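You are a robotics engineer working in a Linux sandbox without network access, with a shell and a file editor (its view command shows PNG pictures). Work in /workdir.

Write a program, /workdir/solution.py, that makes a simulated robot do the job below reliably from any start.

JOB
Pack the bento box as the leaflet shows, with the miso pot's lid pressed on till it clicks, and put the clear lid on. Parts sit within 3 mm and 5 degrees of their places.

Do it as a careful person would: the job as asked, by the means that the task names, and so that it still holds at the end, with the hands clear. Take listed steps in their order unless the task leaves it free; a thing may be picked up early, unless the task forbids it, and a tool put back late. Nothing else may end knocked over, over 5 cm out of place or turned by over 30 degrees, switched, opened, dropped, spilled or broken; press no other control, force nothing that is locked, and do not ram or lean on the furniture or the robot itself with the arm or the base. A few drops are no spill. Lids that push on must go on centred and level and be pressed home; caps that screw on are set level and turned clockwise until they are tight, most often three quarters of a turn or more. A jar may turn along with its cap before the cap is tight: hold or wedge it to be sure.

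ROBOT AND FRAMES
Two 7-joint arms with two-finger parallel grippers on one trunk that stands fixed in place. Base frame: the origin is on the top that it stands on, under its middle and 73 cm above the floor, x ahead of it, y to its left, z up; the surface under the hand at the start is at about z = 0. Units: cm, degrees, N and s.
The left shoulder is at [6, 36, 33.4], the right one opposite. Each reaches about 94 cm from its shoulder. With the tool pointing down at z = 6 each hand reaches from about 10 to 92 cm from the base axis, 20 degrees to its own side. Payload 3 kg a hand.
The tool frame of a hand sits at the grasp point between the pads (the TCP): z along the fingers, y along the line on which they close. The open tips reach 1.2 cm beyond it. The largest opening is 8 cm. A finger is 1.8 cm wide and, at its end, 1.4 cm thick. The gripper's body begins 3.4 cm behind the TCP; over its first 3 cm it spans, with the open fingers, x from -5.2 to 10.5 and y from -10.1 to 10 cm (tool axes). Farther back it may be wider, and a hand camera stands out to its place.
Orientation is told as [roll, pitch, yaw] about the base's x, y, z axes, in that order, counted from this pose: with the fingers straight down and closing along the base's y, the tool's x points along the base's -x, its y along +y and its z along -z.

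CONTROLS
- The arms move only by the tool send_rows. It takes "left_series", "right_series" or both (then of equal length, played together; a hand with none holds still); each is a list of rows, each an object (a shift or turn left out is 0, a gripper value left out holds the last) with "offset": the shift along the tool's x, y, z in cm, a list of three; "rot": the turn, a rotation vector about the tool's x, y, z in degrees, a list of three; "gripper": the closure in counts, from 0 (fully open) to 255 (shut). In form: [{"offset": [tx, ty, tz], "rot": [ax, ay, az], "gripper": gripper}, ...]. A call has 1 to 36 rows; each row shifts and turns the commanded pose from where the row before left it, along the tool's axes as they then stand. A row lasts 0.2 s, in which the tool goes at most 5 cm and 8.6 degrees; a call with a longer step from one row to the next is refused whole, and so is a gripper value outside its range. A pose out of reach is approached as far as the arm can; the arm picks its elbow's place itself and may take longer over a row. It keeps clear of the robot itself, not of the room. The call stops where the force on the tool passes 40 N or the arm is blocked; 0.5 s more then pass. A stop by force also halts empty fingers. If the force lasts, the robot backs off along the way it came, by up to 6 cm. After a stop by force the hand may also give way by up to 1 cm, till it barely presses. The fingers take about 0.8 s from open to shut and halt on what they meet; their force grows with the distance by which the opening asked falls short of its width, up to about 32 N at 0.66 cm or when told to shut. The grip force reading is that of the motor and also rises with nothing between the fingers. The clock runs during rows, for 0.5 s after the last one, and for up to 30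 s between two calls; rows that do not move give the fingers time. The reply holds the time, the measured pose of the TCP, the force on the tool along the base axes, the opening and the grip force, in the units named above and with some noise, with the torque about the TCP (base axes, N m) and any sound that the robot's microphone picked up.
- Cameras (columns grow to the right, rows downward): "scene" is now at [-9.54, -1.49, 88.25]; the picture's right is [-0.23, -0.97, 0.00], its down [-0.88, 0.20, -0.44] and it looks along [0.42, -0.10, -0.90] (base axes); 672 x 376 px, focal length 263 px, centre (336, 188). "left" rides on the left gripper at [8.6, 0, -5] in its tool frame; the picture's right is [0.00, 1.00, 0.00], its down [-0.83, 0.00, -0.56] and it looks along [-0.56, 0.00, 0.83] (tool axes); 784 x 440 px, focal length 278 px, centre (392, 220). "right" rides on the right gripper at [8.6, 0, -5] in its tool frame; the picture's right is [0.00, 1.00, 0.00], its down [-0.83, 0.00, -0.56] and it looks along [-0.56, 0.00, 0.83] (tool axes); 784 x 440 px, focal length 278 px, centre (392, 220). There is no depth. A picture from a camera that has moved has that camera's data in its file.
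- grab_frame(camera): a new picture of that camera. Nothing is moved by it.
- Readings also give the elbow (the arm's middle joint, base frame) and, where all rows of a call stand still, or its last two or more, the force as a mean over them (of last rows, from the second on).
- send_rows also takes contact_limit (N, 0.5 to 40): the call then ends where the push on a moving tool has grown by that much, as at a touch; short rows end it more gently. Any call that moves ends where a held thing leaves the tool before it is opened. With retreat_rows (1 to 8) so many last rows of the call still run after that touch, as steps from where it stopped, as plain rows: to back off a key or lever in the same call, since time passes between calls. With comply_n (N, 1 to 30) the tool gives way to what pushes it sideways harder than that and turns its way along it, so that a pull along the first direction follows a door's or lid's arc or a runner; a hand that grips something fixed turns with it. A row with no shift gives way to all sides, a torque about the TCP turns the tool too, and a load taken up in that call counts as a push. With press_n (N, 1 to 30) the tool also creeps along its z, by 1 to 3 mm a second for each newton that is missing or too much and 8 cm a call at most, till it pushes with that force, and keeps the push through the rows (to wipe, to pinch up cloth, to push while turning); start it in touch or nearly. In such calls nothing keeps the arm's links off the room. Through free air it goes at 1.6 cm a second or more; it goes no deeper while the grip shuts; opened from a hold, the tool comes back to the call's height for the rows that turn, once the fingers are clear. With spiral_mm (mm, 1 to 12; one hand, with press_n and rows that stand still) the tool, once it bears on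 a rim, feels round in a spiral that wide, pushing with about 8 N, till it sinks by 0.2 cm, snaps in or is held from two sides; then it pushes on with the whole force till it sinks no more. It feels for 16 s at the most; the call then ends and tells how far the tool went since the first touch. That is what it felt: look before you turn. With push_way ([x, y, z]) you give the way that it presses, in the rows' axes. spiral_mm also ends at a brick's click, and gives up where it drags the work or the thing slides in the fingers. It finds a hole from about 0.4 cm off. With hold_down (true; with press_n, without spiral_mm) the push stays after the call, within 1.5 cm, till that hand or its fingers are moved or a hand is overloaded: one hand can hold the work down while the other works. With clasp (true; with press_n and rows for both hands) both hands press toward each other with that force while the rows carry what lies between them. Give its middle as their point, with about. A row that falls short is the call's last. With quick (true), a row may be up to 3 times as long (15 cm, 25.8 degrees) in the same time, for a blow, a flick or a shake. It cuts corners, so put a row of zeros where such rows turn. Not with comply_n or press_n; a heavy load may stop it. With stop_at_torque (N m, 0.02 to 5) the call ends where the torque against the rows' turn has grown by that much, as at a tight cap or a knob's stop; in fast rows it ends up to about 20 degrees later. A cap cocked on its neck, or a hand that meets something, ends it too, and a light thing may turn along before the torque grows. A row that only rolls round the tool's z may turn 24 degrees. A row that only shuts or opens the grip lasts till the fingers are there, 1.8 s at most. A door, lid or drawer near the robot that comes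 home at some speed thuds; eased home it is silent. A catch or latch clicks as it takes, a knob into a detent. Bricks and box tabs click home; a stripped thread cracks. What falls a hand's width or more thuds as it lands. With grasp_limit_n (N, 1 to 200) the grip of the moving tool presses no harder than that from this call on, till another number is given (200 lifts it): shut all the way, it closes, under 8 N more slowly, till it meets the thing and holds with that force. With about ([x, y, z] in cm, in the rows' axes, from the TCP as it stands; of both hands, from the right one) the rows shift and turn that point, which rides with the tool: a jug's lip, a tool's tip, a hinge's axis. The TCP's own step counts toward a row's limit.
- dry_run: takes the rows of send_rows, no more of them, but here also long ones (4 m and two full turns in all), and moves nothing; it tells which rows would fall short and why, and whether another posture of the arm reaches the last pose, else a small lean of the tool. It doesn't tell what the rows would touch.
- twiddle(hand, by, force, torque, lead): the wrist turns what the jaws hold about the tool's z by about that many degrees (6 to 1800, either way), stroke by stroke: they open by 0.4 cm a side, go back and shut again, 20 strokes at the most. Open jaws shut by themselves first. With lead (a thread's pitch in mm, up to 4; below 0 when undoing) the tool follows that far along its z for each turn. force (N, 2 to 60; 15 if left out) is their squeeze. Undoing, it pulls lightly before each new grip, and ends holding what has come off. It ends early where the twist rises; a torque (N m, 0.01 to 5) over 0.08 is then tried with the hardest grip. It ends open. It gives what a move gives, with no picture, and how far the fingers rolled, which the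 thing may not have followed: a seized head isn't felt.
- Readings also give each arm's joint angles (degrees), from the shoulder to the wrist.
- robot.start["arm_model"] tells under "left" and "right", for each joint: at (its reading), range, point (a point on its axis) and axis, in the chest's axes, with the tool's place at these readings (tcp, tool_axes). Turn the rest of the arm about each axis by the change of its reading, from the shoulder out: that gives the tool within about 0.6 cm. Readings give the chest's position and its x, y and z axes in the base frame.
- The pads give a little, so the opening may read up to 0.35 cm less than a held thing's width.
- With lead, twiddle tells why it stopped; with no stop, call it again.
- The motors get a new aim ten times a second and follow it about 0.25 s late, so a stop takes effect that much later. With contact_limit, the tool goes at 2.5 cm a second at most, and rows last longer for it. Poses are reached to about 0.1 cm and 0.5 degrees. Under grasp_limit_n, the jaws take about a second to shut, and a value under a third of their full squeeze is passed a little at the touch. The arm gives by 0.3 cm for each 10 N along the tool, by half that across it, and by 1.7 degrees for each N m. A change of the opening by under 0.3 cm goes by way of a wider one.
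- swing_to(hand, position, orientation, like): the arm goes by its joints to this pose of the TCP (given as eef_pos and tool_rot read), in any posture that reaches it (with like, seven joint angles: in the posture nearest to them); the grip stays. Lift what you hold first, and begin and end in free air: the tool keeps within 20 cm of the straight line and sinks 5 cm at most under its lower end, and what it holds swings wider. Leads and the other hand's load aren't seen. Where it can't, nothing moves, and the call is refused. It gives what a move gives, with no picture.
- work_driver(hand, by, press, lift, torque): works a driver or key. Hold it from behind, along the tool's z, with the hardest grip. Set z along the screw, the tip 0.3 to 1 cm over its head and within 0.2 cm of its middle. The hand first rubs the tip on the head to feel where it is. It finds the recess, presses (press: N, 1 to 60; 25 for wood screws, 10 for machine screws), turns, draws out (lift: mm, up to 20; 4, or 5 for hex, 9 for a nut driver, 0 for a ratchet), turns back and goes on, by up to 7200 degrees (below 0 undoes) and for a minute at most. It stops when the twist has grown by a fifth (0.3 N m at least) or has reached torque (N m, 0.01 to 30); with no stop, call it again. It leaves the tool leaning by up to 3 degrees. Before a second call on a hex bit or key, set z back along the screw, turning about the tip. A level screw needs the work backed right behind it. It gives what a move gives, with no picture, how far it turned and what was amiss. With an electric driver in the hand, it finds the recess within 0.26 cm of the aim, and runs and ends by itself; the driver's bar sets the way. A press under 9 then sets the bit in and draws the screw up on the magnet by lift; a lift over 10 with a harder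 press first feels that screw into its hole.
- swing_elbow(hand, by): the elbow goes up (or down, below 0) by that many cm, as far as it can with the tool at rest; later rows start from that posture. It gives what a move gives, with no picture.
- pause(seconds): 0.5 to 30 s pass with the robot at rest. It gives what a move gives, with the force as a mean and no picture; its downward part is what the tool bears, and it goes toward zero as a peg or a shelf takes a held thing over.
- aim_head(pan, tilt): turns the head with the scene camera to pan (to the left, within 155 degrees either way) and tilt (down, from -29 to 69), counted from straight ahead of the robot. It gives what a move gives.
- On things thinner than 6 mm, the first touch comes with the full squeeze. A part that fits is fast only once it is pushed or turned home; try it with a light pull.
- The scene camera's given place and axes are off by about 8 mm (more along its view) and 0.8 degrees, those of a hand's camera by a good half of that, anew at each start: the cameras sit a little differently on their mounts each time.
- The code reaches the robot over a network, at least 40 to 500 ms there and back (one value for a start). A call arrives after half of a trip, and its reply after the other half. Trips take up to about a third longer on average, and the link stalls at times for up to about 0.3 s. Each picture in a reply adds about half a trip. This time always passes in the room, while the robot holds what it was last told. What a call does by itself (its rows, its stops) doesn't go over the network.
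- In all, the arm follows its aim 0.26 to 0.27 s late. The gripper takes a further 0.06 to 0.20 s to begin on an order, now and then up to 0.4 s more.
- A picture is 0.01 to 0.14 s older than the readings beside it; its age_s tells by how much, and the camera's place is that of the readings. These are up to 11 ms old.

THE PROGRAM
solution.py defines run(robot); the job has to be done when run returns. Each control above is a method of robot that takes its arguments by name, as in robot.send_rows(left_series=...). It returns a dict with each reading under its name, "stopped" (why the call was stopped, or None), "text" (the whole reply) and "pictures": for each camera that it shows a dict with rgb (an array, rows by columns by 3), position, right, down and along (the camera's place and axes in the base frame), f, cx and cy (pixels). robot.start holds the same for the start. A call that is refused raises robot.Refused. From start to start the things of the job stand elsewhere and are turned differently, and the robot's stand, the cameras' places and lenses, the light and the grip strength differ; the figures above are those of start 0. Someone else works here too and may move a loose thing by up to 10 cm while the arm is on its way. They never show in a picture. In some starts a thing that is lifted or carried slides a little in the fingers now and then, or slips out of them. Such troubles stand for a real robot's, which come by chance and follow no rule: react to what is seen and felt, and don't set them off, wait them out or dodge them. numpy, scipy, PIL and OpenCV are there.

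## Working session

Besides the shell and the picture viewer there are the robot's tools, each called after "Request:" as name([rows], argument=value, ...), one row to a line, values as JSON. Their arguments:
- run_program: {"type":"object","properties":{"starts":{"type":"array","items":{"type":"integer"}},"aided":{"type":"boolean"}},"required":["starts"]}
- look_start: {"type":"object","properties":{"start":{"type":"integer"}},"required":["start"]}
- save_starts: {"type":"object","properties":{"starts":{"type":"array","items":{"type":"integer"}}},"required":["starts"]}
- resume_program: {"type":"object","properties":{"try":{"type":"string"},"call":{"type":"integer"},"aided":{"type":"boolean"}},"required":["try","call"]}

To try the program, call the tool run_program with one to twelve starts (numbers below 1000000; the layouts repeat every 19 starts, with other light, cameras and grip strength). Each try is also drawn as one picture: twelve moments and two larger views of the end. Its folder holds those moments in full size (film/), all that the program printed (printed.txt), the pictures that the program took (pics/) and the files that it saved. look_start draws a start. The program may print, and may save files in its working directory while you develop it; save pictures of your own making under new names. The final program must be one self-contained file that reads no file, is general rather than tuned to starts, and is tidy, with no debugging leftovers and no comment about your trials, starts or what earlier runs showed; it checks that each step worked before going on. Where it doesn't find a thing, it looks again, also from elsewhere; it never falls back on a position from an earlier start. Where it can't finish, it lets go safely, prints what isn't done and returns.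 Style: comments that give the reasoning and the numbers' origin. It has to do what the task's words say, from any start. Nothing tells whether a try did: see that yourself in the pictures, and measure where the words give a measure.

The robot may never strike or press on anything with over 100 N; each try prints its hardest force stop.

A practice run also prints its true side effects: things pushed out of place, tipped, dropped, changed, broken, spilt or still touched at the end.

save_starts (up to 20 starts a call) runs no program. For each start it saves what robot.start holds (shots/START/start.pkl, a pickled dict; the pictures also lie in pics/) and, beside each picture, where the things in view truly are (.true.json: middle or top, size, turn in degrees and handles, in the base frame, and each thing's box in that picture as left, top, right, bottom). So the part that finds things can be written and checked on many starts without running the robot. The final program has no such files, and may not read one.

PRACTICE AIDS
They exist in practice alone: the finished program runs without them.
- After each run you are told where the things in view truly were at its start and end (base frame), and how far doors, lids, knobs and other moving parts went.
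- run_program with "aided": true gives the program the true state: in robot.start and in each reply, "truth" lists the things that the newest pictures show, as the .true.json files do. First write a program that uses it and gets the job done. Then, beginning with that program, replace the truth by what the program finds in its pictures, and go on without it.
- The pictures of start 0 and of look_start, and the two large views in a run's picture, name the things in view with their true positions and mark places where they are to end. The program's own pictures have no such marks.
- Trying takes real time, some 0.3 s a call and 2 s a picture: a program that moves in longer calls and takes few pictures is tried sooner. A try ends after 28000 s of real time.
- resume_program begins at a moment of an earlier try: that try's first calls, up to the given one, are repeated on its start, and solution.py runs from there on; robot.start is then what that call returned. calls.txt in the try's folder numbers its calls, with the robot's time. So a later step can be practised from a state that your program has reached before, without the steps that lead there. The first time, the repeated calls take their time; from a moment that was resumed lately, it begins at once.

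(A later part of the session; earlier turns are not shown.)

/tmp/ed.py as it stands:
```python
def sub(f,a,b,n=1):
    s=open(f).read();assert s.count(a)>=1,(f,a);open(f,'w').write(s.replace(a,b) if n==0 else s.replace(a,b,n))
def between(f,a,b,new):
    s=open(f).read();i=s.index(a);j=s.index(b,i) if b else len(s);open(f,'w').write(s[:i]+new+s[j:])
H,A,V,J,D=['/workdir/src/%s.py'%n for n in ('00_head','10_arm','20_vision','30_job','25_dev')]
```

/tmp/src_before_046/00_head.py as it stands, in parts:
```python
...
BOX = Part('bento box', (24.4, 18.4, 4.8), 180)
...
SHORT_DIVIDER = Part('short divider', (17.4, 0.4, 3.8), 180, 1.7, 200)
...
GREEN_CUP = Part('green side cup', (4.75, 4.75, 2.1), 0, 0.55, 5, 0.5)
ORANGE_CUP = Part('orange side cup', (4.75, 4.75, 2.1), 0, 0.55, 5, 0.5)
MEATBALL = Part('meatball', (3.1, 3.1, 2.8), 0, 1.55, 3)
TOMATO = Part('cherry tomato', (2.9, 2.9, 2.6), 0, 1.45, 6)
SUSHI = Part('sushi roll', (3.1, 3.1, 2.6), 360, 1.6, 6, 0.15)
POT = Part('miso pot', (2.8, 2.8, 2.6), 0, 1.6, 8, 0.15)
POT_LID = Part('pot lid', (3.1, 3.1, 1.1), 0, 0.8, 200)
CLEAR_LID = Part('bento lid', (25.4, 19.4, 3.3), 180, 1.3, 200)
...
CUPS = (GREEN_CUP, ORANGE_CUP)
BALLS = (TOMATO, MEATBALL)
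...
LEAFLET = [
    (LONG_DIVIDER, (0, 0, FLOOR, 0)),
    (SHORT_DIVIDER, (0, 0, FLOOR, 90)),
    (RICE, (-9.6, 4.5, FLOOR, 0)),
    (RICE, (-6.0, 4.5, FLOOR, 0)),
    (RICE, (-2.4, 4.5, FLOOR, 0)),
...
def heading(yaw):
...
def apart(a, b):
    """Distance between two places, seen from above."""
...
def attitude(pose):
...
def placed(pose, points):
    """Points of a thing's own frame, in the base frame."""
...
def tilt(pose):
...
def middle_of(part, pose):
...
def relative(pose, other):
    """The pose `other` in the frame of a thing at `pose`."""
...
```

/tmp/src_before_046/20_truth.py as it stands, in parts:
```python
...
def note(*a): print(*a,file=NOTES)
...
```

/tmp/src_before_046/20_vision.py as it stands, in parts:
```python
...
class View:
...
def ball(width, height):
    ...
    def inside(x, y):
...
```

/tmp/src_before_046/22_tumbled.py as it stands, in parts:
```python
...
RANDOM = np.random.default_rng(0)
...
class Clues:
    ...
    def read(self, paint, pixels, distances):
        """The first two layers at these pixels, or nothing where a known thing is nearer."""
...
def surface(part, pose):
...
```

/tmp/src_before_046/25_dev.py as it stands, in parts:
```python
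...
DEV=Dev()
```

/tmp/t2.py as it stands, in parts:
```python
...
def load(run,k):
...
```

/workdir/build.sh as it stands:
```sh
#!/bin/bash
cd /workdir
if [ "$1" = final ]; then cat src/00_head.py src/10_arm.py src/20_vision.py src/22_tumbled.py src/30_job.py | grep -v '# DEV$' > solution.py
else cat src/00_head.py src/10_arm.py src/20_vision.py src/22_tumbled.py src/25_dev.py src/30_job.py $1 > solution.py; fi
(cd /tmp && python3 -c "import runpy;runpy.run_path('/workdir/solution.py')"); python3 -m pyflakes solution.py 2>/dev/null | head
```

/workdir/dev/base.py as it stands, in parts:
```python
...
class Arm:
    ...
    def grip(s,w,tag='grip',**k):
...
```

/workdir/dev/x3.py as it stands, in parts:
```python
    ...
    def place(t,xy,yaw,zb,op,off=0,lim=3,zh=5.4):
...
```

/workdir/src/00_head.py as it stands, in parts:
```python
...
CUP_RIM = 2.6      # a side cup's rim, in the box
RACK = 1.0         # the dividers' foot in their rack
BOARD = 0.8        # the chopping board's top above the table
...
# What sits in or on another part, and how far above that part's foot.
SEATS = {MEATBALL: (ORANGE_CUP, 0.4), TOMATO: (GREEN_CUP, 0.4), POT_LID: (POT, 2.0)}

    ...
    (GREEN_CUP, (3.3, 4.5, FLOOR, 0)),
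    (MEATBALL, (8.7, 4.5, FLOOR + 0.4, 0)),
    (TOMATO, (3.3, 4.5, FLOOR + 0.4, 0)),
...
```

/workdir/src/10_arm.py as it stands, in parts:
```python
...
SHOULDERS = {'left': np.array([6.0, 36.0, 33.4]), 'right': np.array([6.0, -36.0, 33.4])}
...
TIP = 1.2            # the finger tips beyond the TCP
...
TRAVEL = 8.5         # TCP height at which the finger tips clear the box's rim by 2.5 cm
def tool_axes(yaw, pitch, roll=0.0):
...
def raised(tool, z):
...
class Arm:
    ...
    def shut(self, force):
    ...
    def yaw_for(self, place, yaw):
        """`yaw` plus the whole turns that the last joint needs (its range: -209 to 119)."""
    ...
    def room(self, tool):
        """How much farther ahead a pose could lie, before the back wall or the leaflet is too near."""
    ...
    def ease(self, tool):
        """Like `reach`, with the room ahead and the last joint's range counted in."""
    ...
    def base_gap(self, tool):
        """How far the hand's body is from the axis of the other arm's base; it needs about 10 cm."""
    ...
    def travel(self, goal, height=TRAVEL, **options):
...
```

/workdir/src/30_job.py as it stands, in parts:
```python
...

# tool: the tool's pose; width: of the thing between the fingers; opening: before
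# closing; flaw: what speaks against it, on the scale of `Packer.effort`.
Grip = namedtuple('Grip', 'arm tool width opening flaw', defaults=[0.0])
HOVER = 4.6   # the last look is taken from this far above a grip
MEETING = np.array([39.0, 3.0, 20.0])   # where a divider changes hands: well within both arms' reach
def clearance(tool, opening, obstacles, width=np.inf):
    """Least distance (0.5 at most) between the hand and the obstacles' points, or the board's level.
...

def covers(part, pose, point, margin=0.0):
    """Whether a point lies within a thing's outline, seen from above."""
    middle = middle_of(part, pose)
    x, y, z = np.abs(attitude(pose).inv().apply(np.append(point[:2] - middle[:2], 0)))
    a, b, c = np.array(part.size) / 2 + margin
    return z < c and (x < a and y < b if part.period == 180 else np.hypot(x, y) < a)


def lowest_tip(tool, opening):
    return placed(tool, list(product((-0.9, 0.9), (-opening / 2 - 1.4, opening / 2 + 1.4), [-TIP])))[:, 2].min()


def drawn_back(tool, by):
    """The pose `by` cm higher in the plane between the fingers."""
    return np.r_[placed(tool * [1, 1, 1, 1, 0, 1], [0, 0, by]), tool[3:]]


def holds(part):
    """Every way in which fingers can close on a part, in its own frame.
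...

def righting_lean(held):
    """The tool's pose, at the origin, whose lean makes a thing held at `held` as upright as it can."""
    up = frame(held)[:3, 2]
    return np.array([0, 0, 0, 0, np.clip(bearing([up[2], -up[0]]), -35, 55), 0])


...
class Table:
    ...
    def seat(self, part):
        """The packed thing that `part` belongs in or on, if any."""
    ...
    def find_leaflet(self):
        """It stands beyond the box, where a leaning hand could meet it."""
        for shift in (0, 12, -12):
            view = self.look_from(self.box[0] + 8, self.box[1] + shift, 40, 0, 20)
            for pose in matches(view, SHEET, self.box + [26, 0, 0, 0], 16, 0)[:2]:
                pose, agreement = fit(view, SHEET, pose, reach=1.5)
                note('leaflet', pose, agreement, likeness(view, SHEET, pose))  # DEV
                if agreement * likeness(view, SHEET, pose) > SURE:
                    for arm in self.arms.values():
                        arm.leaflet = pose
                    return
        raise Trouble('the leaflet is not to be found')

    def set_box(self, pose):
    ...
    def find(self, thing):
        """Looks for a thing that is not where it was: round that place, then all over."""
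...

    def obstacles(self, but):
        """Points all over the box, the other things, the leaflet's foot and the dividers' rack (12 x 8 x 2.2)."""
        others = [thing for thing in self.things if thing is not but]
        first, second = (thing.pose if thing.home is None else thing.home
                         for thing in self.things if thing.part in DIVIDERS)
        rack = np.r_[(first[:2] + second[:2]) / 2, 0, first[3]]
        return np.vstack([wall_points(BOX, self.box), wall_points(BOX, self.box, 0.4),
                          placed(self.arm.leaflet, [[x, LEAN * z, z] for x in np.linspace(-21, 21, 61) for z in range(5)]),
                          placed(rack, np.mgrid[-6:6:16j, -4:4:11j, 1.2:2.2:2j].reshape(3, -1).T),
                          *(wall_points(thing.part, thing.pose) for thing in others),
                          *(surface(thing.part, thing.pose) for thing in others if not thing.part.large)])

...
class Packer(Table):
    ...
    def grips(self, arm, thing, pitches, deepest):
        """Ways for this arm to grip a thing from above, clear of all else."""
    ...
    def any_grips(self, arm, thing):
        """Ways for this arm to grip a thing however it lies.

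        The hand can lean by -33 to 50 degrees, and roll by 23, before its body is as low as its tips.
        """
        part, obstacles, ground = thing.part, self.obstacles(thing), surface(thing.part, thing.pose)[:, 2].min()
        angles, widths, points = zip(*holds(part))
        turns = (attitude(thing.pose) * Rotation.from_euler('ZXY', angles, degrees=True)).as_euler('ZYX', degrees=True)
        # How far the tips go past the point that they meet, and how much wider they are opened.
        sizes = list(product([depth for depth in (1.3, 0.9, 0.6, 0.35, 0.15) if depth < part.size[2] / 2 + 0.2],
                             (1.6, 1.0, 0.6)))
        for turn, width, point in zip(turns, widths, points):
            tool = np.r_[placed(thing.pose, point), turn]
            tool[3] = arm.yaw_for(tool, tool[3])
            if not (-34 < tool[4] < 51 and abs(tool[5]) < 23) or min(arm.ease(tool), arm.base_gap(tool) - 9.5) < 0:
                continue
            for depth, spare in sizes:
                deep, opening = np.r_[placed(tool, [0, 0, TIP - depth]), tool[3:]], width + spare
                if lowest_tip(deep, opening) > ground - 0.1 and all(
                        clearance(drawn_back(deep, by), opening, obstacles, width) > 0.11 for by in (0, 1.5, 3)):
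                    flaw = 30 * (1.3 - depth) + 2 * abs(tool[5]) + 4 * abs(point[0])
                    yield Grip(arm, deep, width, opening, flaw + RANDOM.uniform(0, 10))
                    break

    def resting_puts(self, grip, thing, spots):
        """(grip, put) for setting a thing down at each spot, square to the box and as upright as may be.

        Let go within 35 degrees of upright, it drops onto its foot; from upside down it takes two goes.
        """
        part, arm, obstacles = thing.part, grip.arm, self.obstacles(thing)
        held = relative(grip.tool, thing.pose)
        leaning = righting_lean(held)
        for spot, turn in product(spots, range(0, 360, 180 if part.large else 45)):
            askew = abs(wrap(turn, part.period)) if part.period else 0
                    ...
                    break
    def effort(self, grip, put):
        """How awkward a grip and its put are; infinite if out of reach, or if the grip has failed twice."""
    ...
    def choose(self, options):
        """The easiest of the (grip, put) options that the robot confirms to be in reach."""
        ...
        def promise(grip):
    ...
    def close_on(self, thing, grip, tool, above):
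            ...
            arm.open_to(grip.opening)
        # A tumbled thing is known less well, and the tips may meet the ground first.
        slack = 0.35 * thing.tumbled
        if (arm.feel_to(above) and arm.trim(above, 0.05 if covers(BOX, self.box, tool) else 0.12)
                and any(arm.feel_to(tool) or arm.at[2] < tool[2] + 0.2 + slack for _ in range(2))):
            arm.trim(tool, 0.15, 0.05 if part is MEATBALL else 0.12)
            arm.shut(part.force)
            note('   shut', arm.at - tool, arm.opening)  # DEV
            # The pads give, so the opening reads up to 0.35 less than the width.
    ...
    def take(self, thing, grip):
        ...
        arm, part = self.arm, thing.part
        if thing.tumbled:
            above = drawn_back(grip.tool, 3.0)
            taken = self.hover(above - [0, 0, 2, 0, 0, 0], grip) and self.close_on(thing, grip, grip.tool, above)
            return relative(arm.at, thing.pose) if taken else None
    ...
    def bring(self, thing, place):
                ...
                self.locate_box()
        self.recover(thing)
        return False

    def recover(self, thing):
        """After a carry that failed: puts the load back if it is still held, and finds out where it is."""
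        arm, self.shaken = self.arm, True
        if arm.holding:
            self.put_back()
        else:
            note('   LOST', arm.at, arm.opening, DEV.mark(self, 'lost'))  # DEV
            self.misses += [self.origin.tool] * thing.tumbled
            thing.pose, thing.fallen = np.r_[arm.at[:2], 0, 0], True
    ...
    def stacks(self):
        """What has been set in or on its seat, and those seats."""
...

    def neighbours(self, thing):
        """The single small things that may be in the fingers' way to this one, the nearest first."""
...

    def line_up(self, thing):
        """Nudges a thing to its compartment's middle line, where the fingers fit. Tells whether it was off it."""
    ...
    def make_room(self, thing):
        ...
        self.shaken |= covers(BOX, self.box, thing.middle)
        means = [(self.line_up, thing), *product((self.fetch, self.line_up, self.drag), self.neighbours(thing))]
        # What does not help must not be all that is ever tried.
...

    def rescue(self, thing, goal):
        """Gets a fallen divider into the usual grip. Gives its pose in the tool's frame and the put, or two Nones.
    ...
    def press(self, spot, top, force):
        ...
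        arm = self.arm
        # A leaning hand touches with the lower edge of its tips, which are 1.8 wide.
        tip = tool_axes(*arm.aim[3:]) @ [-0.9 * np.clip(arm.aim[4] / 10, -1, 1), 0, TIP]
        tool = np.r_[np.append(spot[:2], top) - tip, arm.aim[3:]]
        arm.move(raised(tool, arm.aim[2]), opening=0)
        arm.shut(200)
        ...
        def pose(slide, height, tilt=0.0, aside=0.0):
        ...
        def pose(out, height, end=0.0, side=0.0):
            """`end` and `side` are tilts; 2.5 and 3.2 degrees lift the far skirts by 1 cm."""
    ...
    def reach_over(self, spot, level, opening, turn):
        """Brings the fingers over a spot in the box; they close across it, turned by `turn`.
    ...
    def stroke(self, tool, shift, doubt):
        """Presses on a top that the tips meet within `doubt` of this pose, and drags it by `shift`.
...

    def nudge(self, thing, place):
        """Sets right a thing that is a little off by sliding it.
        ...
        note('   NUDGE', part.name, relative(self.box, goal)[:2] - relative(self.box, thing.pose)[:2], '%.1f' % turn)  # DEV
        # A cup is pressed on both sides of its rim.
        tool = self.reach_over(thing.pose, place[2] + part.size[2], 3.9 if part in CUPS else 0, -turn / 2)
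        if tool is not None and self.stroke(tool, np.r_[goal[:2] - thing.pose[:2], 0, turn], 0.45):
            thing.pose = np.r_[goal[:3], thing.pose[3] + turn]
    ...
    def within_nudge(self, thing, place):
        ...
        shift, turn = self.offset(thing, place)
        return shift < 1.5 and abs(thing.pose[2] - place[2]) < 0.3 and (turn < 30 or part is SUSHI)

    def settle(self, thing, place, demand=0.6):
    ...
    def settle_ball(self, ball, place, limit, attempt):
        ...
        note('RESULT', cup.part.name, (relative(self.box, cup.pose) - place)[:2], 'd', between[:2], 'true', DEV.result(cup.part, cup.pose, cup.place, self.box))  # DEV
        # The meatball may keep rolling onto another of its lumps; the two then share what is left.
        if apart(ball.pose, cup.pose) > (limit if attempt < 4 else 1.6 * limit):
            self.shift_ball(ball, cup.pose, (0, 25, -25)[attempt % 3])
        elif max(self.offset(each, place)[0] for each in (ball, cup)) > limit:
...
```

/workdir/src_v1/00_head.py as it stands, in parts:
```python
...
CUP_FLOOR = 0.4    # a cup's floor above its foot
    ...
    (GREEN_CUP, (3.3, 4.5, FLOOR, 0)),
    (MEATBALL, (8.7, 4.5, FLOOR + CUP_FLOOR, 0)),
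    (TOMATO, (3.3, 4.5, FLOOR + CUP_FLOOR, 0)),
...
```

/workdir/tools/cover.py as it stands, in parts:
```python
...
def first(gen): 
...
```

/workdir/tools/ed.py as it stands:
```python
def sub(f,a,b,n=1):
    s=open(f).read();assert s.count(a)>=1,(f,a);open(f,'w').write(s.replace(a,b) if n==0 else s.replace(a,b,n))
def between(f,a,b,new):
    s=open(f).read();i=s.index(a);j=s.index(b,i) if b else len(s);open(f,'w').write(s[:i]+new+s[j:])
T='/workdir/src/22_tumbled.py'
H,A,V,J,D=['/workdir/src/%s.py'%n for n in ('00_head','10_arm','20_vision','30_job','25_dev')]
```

```bash
cd /workdir; cp -r src /tmp/src_before_050; cat > /tmp/e4.py <<'EOF'
exec(open('/workdir/tools/ed.py').read())
sub(J,"""# tool: the tool's pose; width: of the thing between the fingers; opening: before
# closing; flaw: what speaks against it, on the scale of `Packer.effort`.
Grip = namedtuple('Grip', 'arm tool width opening flaw', defaults=[0.0])
""","""# tool: the tool's pose; width: of the thing between the fingers; opening: before closing;
# flaw: what speaks against it, on the scale of `Packer.effort`; odd: whether it is a makeshift.
Grip = namedtuple('Grip', 'arm tool width opening flaw odd', defaults=[0.0, False])
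""",1)
between(J,"def covers(part, pose, point, margin=0.0):","def lowest_tip(",'''def inside(part, pose, points, margin=0.0):
    """Which of these points lie within a thing."""
    x, y, z = np.abs(attitude(pose).inv().apply(points - middle_of(part, pose))).T
    a, b, c = np.array(part.size) / 2 + margin
    return (z < c) & ((x < a) & (y < b) if part.period == 180 else np.hypot(x, y) < a)


def covers(part, pose, point, margin=0.0):
    """Whether a point lies within a thing's outline, seen from above."""
    return bool(inside(part, pose, np.append(point[:2], middle_of(part, pose)[2]), margin))


''')
sub(J,'''def righting_lean(held):''','''def purchases(thing, tool):
    """Where the pads can take hold, for a tool whose TCP is at the point of one of the `holds`; the best first.

    Each is its flaw, how far the tips go past that point, and how far aside. They may
    stop short of it where the thing's sides run parallel that far.
    """
    part = thing.part
    x, y, z = ((surface(part, thing.pose) - tool[:3]) @ tool_axes(*tool[3:])).T
    flat = not (part.large or part in BALLS)
    faces = [np.r_[[[0, 0]], 0.8 * np.c_[x, z][flat & (out > out.max() - 0.12)]] for out in (y, -y)]
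    return sorted((30 * (1.3 - depth) + 50 * abs(aside), depth, aside)
                  for depth in (1.3, 0.9, 0.6, 0.35, 0.15, -0.15, -0.45, -0.7) if depth < part.size[2] / 2 + 0.2
                  for aside in ((0,) if part.large else (0, 0.35, -0.35, 0.65, -0.65, 1.1, -1.1))
                  if all(((abs(face[:, 0] - aside) < 0.7) & (face[:, 1] < depth - 0.14)).any() for face in faces))


def righting_lean(held):''',1)
between(J,"        part, obstacles, ground = thing.part, self.obstacles(thing), surface(thing.part, thing.pose)[:, 2].min()","    def resting_puts(",'''        part, obstacles, ground = thing.part, self.obstacles(thing), surface(thing.part, thing.pose)[:, 2].min()
        obstacles = obstacles[np.hypot(*(obstacles - thing.middle)[:, :2].T) < part.size[0] / 2 + 13]
        angles, widths, points = zip(*holds(part))
        turns = (attitude(thing.pose) * Rotation.from_euler('ZXY', angles, degrees=True)).as_euler('ZYX', degrees=True)

        def gap(tool, width, opening):
            """The least clearance on the way in; below 0 if the tips would meet the ground first."""
            least = clearance(tool, opening, obstacles, width)
            if least < 0.11 or lowest_tip(tool, opening) < ground - 0.1:
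                return -1
            return min(least, *(clearance(drawn_back(tool, by), opening, obstacles, width) for by in (1.5, 3)))
        for turn, width, point in zip(turns, widths, points):
            if not (-34 < turn[1] < 51 and abs(turn[2]) < 23):
                continue
            tool = np.r_[placed(thing.pose, point), turn]
            tool[3] = arm.yaw_for(tool, tool[3])
            if min(arm.ease(tool), arm.base_gap(tool) - 9.5) < 0:
                continue
            for flaw, depth, aside in purchases(thing, tool):
                deep = np.r_[placed(tool, [-aside, 0, TIP - depth]), tool[3:]]
                if gap(deep, width, width + 0.6) > 0.11:
                    least, opening = max((gap(deep, width, width + spare) + 0.01 * spare, width + spare)
                                         for spare in (1.6, 1.0, 0.6))
                    flaw += 2 * abs(tool[5]) + 4 * abs(point[0]) + 40 * (0.5 - least)
                    yield Grip(arm, deep, width, opening, flaw + RANDOM.uniform(0, 10), True)
                    break

''')
sub(J,"""        for arm in self.arms.values():
            grips += sorted(self.any_grips(arm, thing) if thing.tumbled else
                            self.grips(arm, thing, (0, -10, -18, -25, -31, 15, 30, 40), part.bite), key=promise)[:14]
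""","""        for arm in self.arms.values():
            usual = [] if thing.tumbled else self.grips(arm, thing, (0, -10, -18, -25, -31, 15, 30, 40), part.bite)
            usual = [grip for grip in usual if promise(grip) < np.inf]
            grips += sorted(usual or self.any_grips(arm, thing), key=promise)[:14]
""",1)
sub(J,"""        # A tumbled thing is known less well, and the tips may meet the ground first.
        slack = 0.35 * thing.tumbled
""","""        # A tumbled thing is known less well, and the tips may meet the ground first.
        slack = 0.35 * grip.odd
        # Held above its middle, a ball would be squeezed out by over 3 N.
        shallow = part in BALLS and lowest_tip(tool, 0) > thing.middle[2] + 0.3
""",1)
sub(J,"            arm.shut(part.force)\n            note('   shut'","            arm.shut(2.5 if shallow else part.force)\n            note('   shut'",1)
sub(J,"""        if thing.tumbled:
            above = drawn_back(grip.tool, 3.0)
""","""        if grip.odd:
            above = drawn_back(grip.tool, 3.0)
""",1)
sub(J,"self.misses += [self.origin.tool] * thing.tumbled","self.misses += [self.origin.tool] * self.origin.odd",1)
sub(J,"""                self.recover(thing)
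            elif thing.tumbled:
                thing.pose = end
                self.find(thing)
            else:
                thing.pose = end[:4]
        return True
""","""                self.recover(thing)
                return True
            # What was in the way of a grip may be gone now.
            self.misses.clear()
            thing.pose = end if grip.odd else end[:4]
            if grip.odd:
                thing.fallen = True
                self.find(thing)
        return True
""",1)
sub(J,"""    def obstacles(self, but):""","""    def obstacles(self, *but):""",1)
sub(J,"others = [thing for thing in self.things if thing is not but]\n        first, second","others = [thing for thing in self.things if thing not in but]\n        first, second",1)
between(J,"    def neighbours(self, thing):","    def line_up(",'''    def pile(self, thing):
        """A thing, and the seat that goes along with it."""
        return [thing, self.seat(thing.part)] if thing.part in self.stacks() and self.seat(thing.part) else [thing]

    def neighbours(self, thing):
        """The small things (of a pile, the upper) that may be in the fingers' way to this one, the nearest first."""
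        body, compartment = surface(thing.part, thing.pose), relative(self.box, thing.pose)[:2]
        gaps = {other: min(cdist(surface(each.part, each.pose), body).min() for each in self.pile(other))
                for other in self.things if not (other is thing or other.part.large or other.part in self.stacks().values())
                and (min(relative(self.box, other.pose)[:2] * compartment) > 0 or not covers(BOX, self.box, thing.middle))}
        return sorted((other for other in gaps if gaps[other] < 2.5), key=gaps.get)

    @staticmethod
    def tops(thing):
        """Points at which the shut tips can press on a thing."""
        part, middle, body = thing.part, thing.middle, surface(thing.part, thing.pose)
        if part is CLEAR_LID:
            # Its handle may be out of reach under an arm; anywhere else on its top will do.
            return placed(thing.pose, list(product((-9, 0, 9), (-6.5, 6.5), [1.3])))
        if part in CUPS and tilt(thing.pose) < 15:
            return placed(thing.pose, [[0, 0, CUP_FLOOR]])
        spots = middle + attitude(thing.pose).apply([[x, 0, 0] for x in ((0, -4, 4) if part.large else (0,))])
        return [np.append(spot[:2], body[np.hypot(*(body - spot)[:, :2].T) < 2.6, 2].max(initial=spot[2] + 0.2))
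                for spot in spots]

    def drags(self, thing, mover):
        """Each (grip, put) in which the shut tips press on `mover` and slide it, to give `thing` more room."""
        pile, own = self.pile(mover), mover is thing
        body, obstacles = surface(thing.part, thing.pose), self.obstacles(*pile)
        fixed, moved = self.obstacles(thing, *pile), np.vstack([surface(each.part, each.pose) for each in pile])

        def crowding(shift):
            """Other things near by count, and so does an arm's base, which keeps the hands off within 20 cm."""
            beside = fixed - shift if own else np.vstack([fixed, moved + shift])
            gaps = cdist(body[:, :2], beside[beside[:, 2] > body[:, 2].min() + 0.3, :2]).min(1, initial=9)
            spot = thing.middle + own * shift
            return (np.log(np.exp(-gaps).mean() + 0.01) + 0.05 * apart(spot, MEETING)
                    + 0.5 * sum(max(0, 20 - apart(spot, base)) for base in SHOULDERS.values()))

        def jammed(shift):
            return sum(inside(each.part, each.pose, obstacles - shift, -0.3).sum() for each in pile)
        shifts = [np.append(length * heading(turn), 0) for length in (1.2, 2.2) for turn in range(0, 360, 20)]
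        # Chance has a say, so that what does not help is not tried for ever.
        losses = [crowding(shift) + 0.3 * (jammed(shift) > jammed(0 * shift)) + RANDOM.uniform(0, 0.1) for shift in shifts]
        for k in np.argsort(losses)[:12]:
            loss = losses[k] - crowding(0 * shifts[k])
            for arm, top, turn, lead, lean in product(self.arms.values(), self.tops(mover), range(0, 360, 45),
                                                      (0, 0.55) if mover.part not in (*CUPS, CLEAR_LID) else (0,), (0, -20)):
                tool = tool_to_touch(top + lead * shifts[k] / np.linalg.norm(shifts[k]),
                                     [arm.yaw_for(top, self.box[3] + turn), lean, 0])
                put = tool + np.r_[shifts[k], 0, 0, 0]
                if all(arm.base_gap(pose) > 9.5 and clearance(pose, 0, obstacles) > 0.11 for pose in (tool, put)):
                    yield Grip(arm, tool, 0, 0, 200 * loss + 30 * lead), put

    def drag(self, thing):
        """Slides a thing or a neighbour, to make room. Tells whether there was a way to try."""
        movers = {mover: list(self.drags(thing, mover)) for mover in (thing, *self.neighbours(thing))}
        choice = self.choose([way for ways in movers.values() for way in ways])
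        if not choice:
            return False
        (arm, tool, *_), put = choice
        mover = next(mover for mover, ways in movers.items() if any(put is way[1] for way in ways))
        note('   DRAG', mover.part.name, mover.middle, tool, put[:2] - tool[:2], choice[0].flaw)  # DEV
        if (arm.travel(raised(tool, max(TRAVEL, tool[2] + 2)), opening=0)
                and self.stroke(tool, put[:4] - tool[:4], 1.0)):
            self.misses.clear()
            for each in self.pile(mover):
                each.pose[:2] += (put[:2] - tool[:2]) / 2
        else:
            self.misses.append(tool)
        if mover.tumbled and mover is not thing:
            self.find(mover)
        thing.fallen = True
        self.find(thing)
        return True

''')
between(J,"        means = [(self.line_up, thing), *product(","    def rescue(",'''        singles = [other for other in self.neighbours(thing) if len(self.pile(other)) == 1]
        means = [(self.line_up, thing), *product((self.fetch, self.line_up), singles)]
        # What does not help must not be all that is ever tried.
        means.insert(RANDOM.choice([0, len(means)], p=[0.3, 0.7]), (self.drag, thing))
        handled = next((what for how, what in means if how(what)), None)
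        if handled is None:
            self.misses.clear()
        if handled is not thing:
            self.find(thing)

''')
sub(J,'''def drawn_back(tool, by):''','''def tool_to_touch(point, angles):
    """The tool's pose that has its shut tips on a point. A leaning hand touches with their lower edge."""
    return np.r_[point - tool_axes(*angles) @ [-0.9 * np.clip(angles[1] / 10, -1, 1), 0, TIP], angles]


def drawn_back(tool, by):''',1)
sub(J,"""        # A leaning hand touches with the lower edge of its tips, which are 1.8 wide.
        tip = tool_axes(*arm.aim[3:]) @ [-0.9 * np.clip(arm.aim[4] / 10, -1, 1), 0, TIP]
        tool = np.r_[np.append(spot[:2], top) - tip, arm.aim[3:]]
""","""        tool = tool_to_touch(np.append(spot[:2], top), arm.aim[3:])
""",1)
sub(H,"RACK = 1.0 ","CUP_FLOOR = 0.4    # and its floor, above its foot\nRACK = 1.0 ",1)
sub(H,"SEATS = {MEATBALL: (ORANGE_CUP, 0.4), TOMATO: (GREEN_CUP, 0.4),","SEATS = {MEATBALL: (ORANGE_CUP, CUP_FLOOR), TOMATO: (GREEN_CUP, CUP_FLOOR),",1)
sub(H,"FLOOR + 0.4, 0","FLOOR + CUP_FLOOR, 0",2)
# cups: far off the middle line there is no room for open fingers
sub(J,"""        # A cup is pressed on both sides of its rim.
        tool = self.reach_over(thing.pose, place[2] + part.size[2], 3.9 if part in CUPS else 0, -turn / 2)
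""","""        # A cup is pressed on both sides of its rim; with no room for that, on its floor.
        by_rim = part in CUPS and self.mid_compartment(thing)
        level = place[2] + (CUP_FLOOR if part in CUPS and not by_rim else part.size[2])
        tool = self.reach_over(thing.pose, level, 3.9 * by_rim, -turn / 2)
""",1)
sub(J,'''    def nudge(self, thing, place):''','''    def mid_compartment(self, cup):
        """Whether a cup is near enough to its compartment's middle line for fingers that are 3.9 open."""
        return abs(abs(relative(self.box, cup.pose)[1]) - 4.5) < 0.7

    def nudge(self, thing, place):''',1)
sub(J,"""        return shift < 1.5 and abs(thing.pose[2] - place[2]) < 0.3 and (turn < 30 or part is SUSHI)
""","""        return (shift < (2.6 if part in CUPS + BALLS else 1.5) and abs(thing.pose[2] - place[2]) < 0.3
                and (turn < 30 or part is SUSHI))
""",1)
sub(J,"""        # The meatball may keep rolling onto another of its lumps; the two then share what is left.
        if apart(ball.pose, cup.pose) > (limit if attempt < 4 else 1.6 * limit):
""","""        if not self.mid_compartment(cup):
            # The ball takes its cup along once it has rolled to the cup's wall.
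            self.nudge(ball, place - 0.3 * (relative(self.box, cup.pose) - place) * [1, 1, 0, 0])
        # The meatball may keep rolling onto another of its lumps; the two then share what is left.
        elif apart(ball.pose, cup.pose) > (limit if attempt < 4 else 1.6 * limit):
""",1)
EOF
python3 /tmp/e4.py && ./build.sh; cat > /tmp/t3.py <<'EOF'
exec(open('/tmp/t2.py').read().split("if __name__")[0])
for run,part in (('049_start125',POT_LID),('049_start126',POT),('049_start129',SHORT_DIVIDER),('049_start130',GREEN_CUP),('049_start132',SUSHI)):
    P=load(run,-4);c=[t for t in P.things if t.part is part];t=max(c,key=lambda t:t.tumbled)
    for o in P.things:
        if o.part in CUPS+BALLS and o is not t and covers(BOX,P.box,o.pose): o.place=np.array(dict(LEAFLET)[o.part],float)
    print(run,relative(P.box,np.r_[t.middle,0]),[(o.part.name,relative(P.box,o.pose)[:2]) for o in P.neighbours(t)])
    t0=time.time();g=sorted((g for a in P.arms.values() for g in P.any_grips(a,t)),key=lambda g:P.effort(g,g.tool))
    print('  grips',len(g),[(x.arm.side,x.tool,round(x.opening,1),round(x.flaw)) for x in g[:2]],'%.1f s'%(time.time()-t0))
    for m in (t,*P.neighbours(t)):
        t0=time.time();w=sorted(P.drags(t,m),key=lambda w:P.effort(*w))
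        print('  drag',m.part.name,len(w),[(x[0].arm.side,x[0].tool[2:5],relative(P.box,x[1])[:2]-relative(P.box,x[0].tool)[:2],round(x[0].flaw),round(P.effort(*x))) for x in w[:1] if P.effort(*x)<1e9],'%.1f s'%(time.time()-t0))
EOF
python3 /tmp/t3.py
```

```text
049_start125 [ 6.49  8.08  2.04 96.56] [('meatball', array([8.52, 4.34])), ('cherry tomato', array([3.34, 4.44]))]
  grips 0 [] 2.1 s
  drag pot lid 44 [('right', array([  4.79, 173.44,   0.  ]), array([-0.96, -0.71]), -18, -1)] 0.2 s
  drag meatball 722 [('right', array([ 5.  , 83.44,  0.  ]), array([ 1.1 , -0.48]), 0, 1)] 0.5 s
  drag cherry tomato 728 [('right', array([ 4.75, 83.44,  0.  ]), array([-0.66, -1.  ]), 9, 10)] 0.5 s
049_start126 [ 5.76  2.04  1.87 85.19] [('cherry tomato', array([3.01, 4.52])), ('meatball', array([8.76, 5.59]))]
  grips 0 [] 5.1 s
  drag miso pot 308 [('right', array([ 4.45, 94.81,  0.  ]), array([1.2 , 0.11]), 1, 2)] 0.4 s
  drag cherry tomato 580 [('right', array([ 4.75, 94.81,  0.  ]), array([0.92, 2.  ]), -54, -54)] 0.5 s
  drag meatball 704 [('right', array([ 5.  , 94.81,  0.  ]), array([-0.69,  0.98]), -2, -1)] 0.5 s
049_start129 [21.2  15.34  0.1  90.99] []
  grips 4 [('right', array([ 42.86, -15.98,   1.15, 121.5 ,  -0.04,   1.11]), 5.4, 69), ('right', array([ 42.86, -15.98,   1.15, -58.5 ,   0.04,  -1.11]), 5.4, 73)] 0.0 s
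  drag short divider 1770 [('right', array([ 1.54, 89.01,  0.  ]), array([-0.43,  1.12]), -2, -2)] 1.2 s
049_start130 [ 2.74  6.16  1.55 85.42] []
  grips 0 [] 9.2 s
  drag green side cup 140 [('right', array([ 2.1 , 49.58,  0.  ]), array([ 1.81, -1.25]), -214, -206)] 0.2 s
049_start132 [-1.82 -1.76  3.91 85.75] [('omelette slice', array([-3.95, -4.47]))]
  grips 82 [('right', array([ 26.72,  -2.83,   5.81, 130.46,   2.32,   1.35]), 4.7, 74), ('right', array([ 26.82,  -2.96,   5.81, 130.34,  -2.68,   1.35]), 4.7, 78)] 8.7 s
  drag sushi roll 768 [('right', array([ 6.76, 94.25,  0.  ]), array([-0.7 ,  0.97]), 61, 61)] 0.5 s
  drag omelette slice 548 [('right', array([ 4.06, 94.25,  0.  ]), array([-0.16, -2.19]), -64, -63)] 0.4 s
```

```bash
cd /workdir; ls; wc -l src/*.py; cat build.sh; cat tools/exp_rec.py
```

```text
build.sh
dev
pics
runs
shots
solution.py
src
src_v1
src_v2
start0
tools
view
   174 src/00_head.py
   313 src/10_arm.py
    27 src/20_truth.py
   450 src/20_vision.py
   274 src/22_tumbled.py
    59 src/25_dev.py
  1463 src/30_job.py
  2760 total
#!/bin/bash
cd /workdir
if [ "$1" = final ]; then cat src/00_head.py src/10_arm.py src/20_vision.py src/22_tumbled.py src/30_job.py | grep -v '# DEV$' > solution.py
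else cat src/00_head.py src/10_arm.py src/20_vision.py src/22_tumbled.py src/25_dev.py src/30_job.py $1 > solution.py; fi
(cd /tmp && python3 -c "import runpy;runpy.run_path('/workdir/solution.py')"); python3 -m pyflakes solution.py 2>/dev/null | head


ODDS = dict(small=0.22, divider=0.25, lid=0.25)
LEANING = 0.25
class Dropper(Packer):
    def carry(self, part, held, place, put):
        arm, rng = self.arm, self.rng
        odds = ODDS['divider' if part in DIVIDERS else 'lid' if part is CLEAR_LID else 'small']
        key = (part, tuple(np.round(place[:2] / 2)))
        first = key not in self.done
        self.done.add(key)
        if not first or rng.random() > odds: return super().carry(part, held, place, put)
        height = RIM + (4.0 if part is CLEAR_LID else 1.3) - held[2]
        self.lift(height)
        tool = tool_to_put(compose(self.box, place), held, put)
        rows = arm._rows(arm.route(arm.aim, raised(tool, height), height), 1.5, 6.5)
        k = int(len(rows) * rng.uniform(0.05, 1)) + 1
        poses = [p.copy() for _, p in rows[:k + 3]]
        if not part.large and rng.random() < LEANING:
            lean = np.array([0, 0, 0, 0, rng.uniform(-30, 45), rng.uniform(-18, 18)])
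            for i, p in enumerate(poses):
                p += lean * min(1, (i + 1) / k)
                p[2] += 1.5 * min(1, (i + 1) / k)
                p[:] = arm.eased(p)
        if k > 1: arm.move(*poses[:k - 1], step=1.6)
        arm.holding = False
        note('   INJECT', part.name, arm.at)
        arm.move(*(poses[k - 1:] or [arm.aim]), step=1.6, opening=min(arm.opening + 1.0, 8))
        return None


def run(robot):
    seed = int(abs(sum(robot.start['right_wrist_force']) * 1000 + robot.start['left_eef_pos'][0] * 100 + robot.start['right_eef_pos'][1]*100))
    robot = DEV.wrap(robot)
    packer = Dropper(robot); packer.rng = np.random.default_rng(seed); packer.done = set()
    for stage in (packer.pack, packer.withdraw):
        try:
            stage()
        except Exception as trouble:
            note(traceback.format_exc())
            print('Stopped:', trouble)
```

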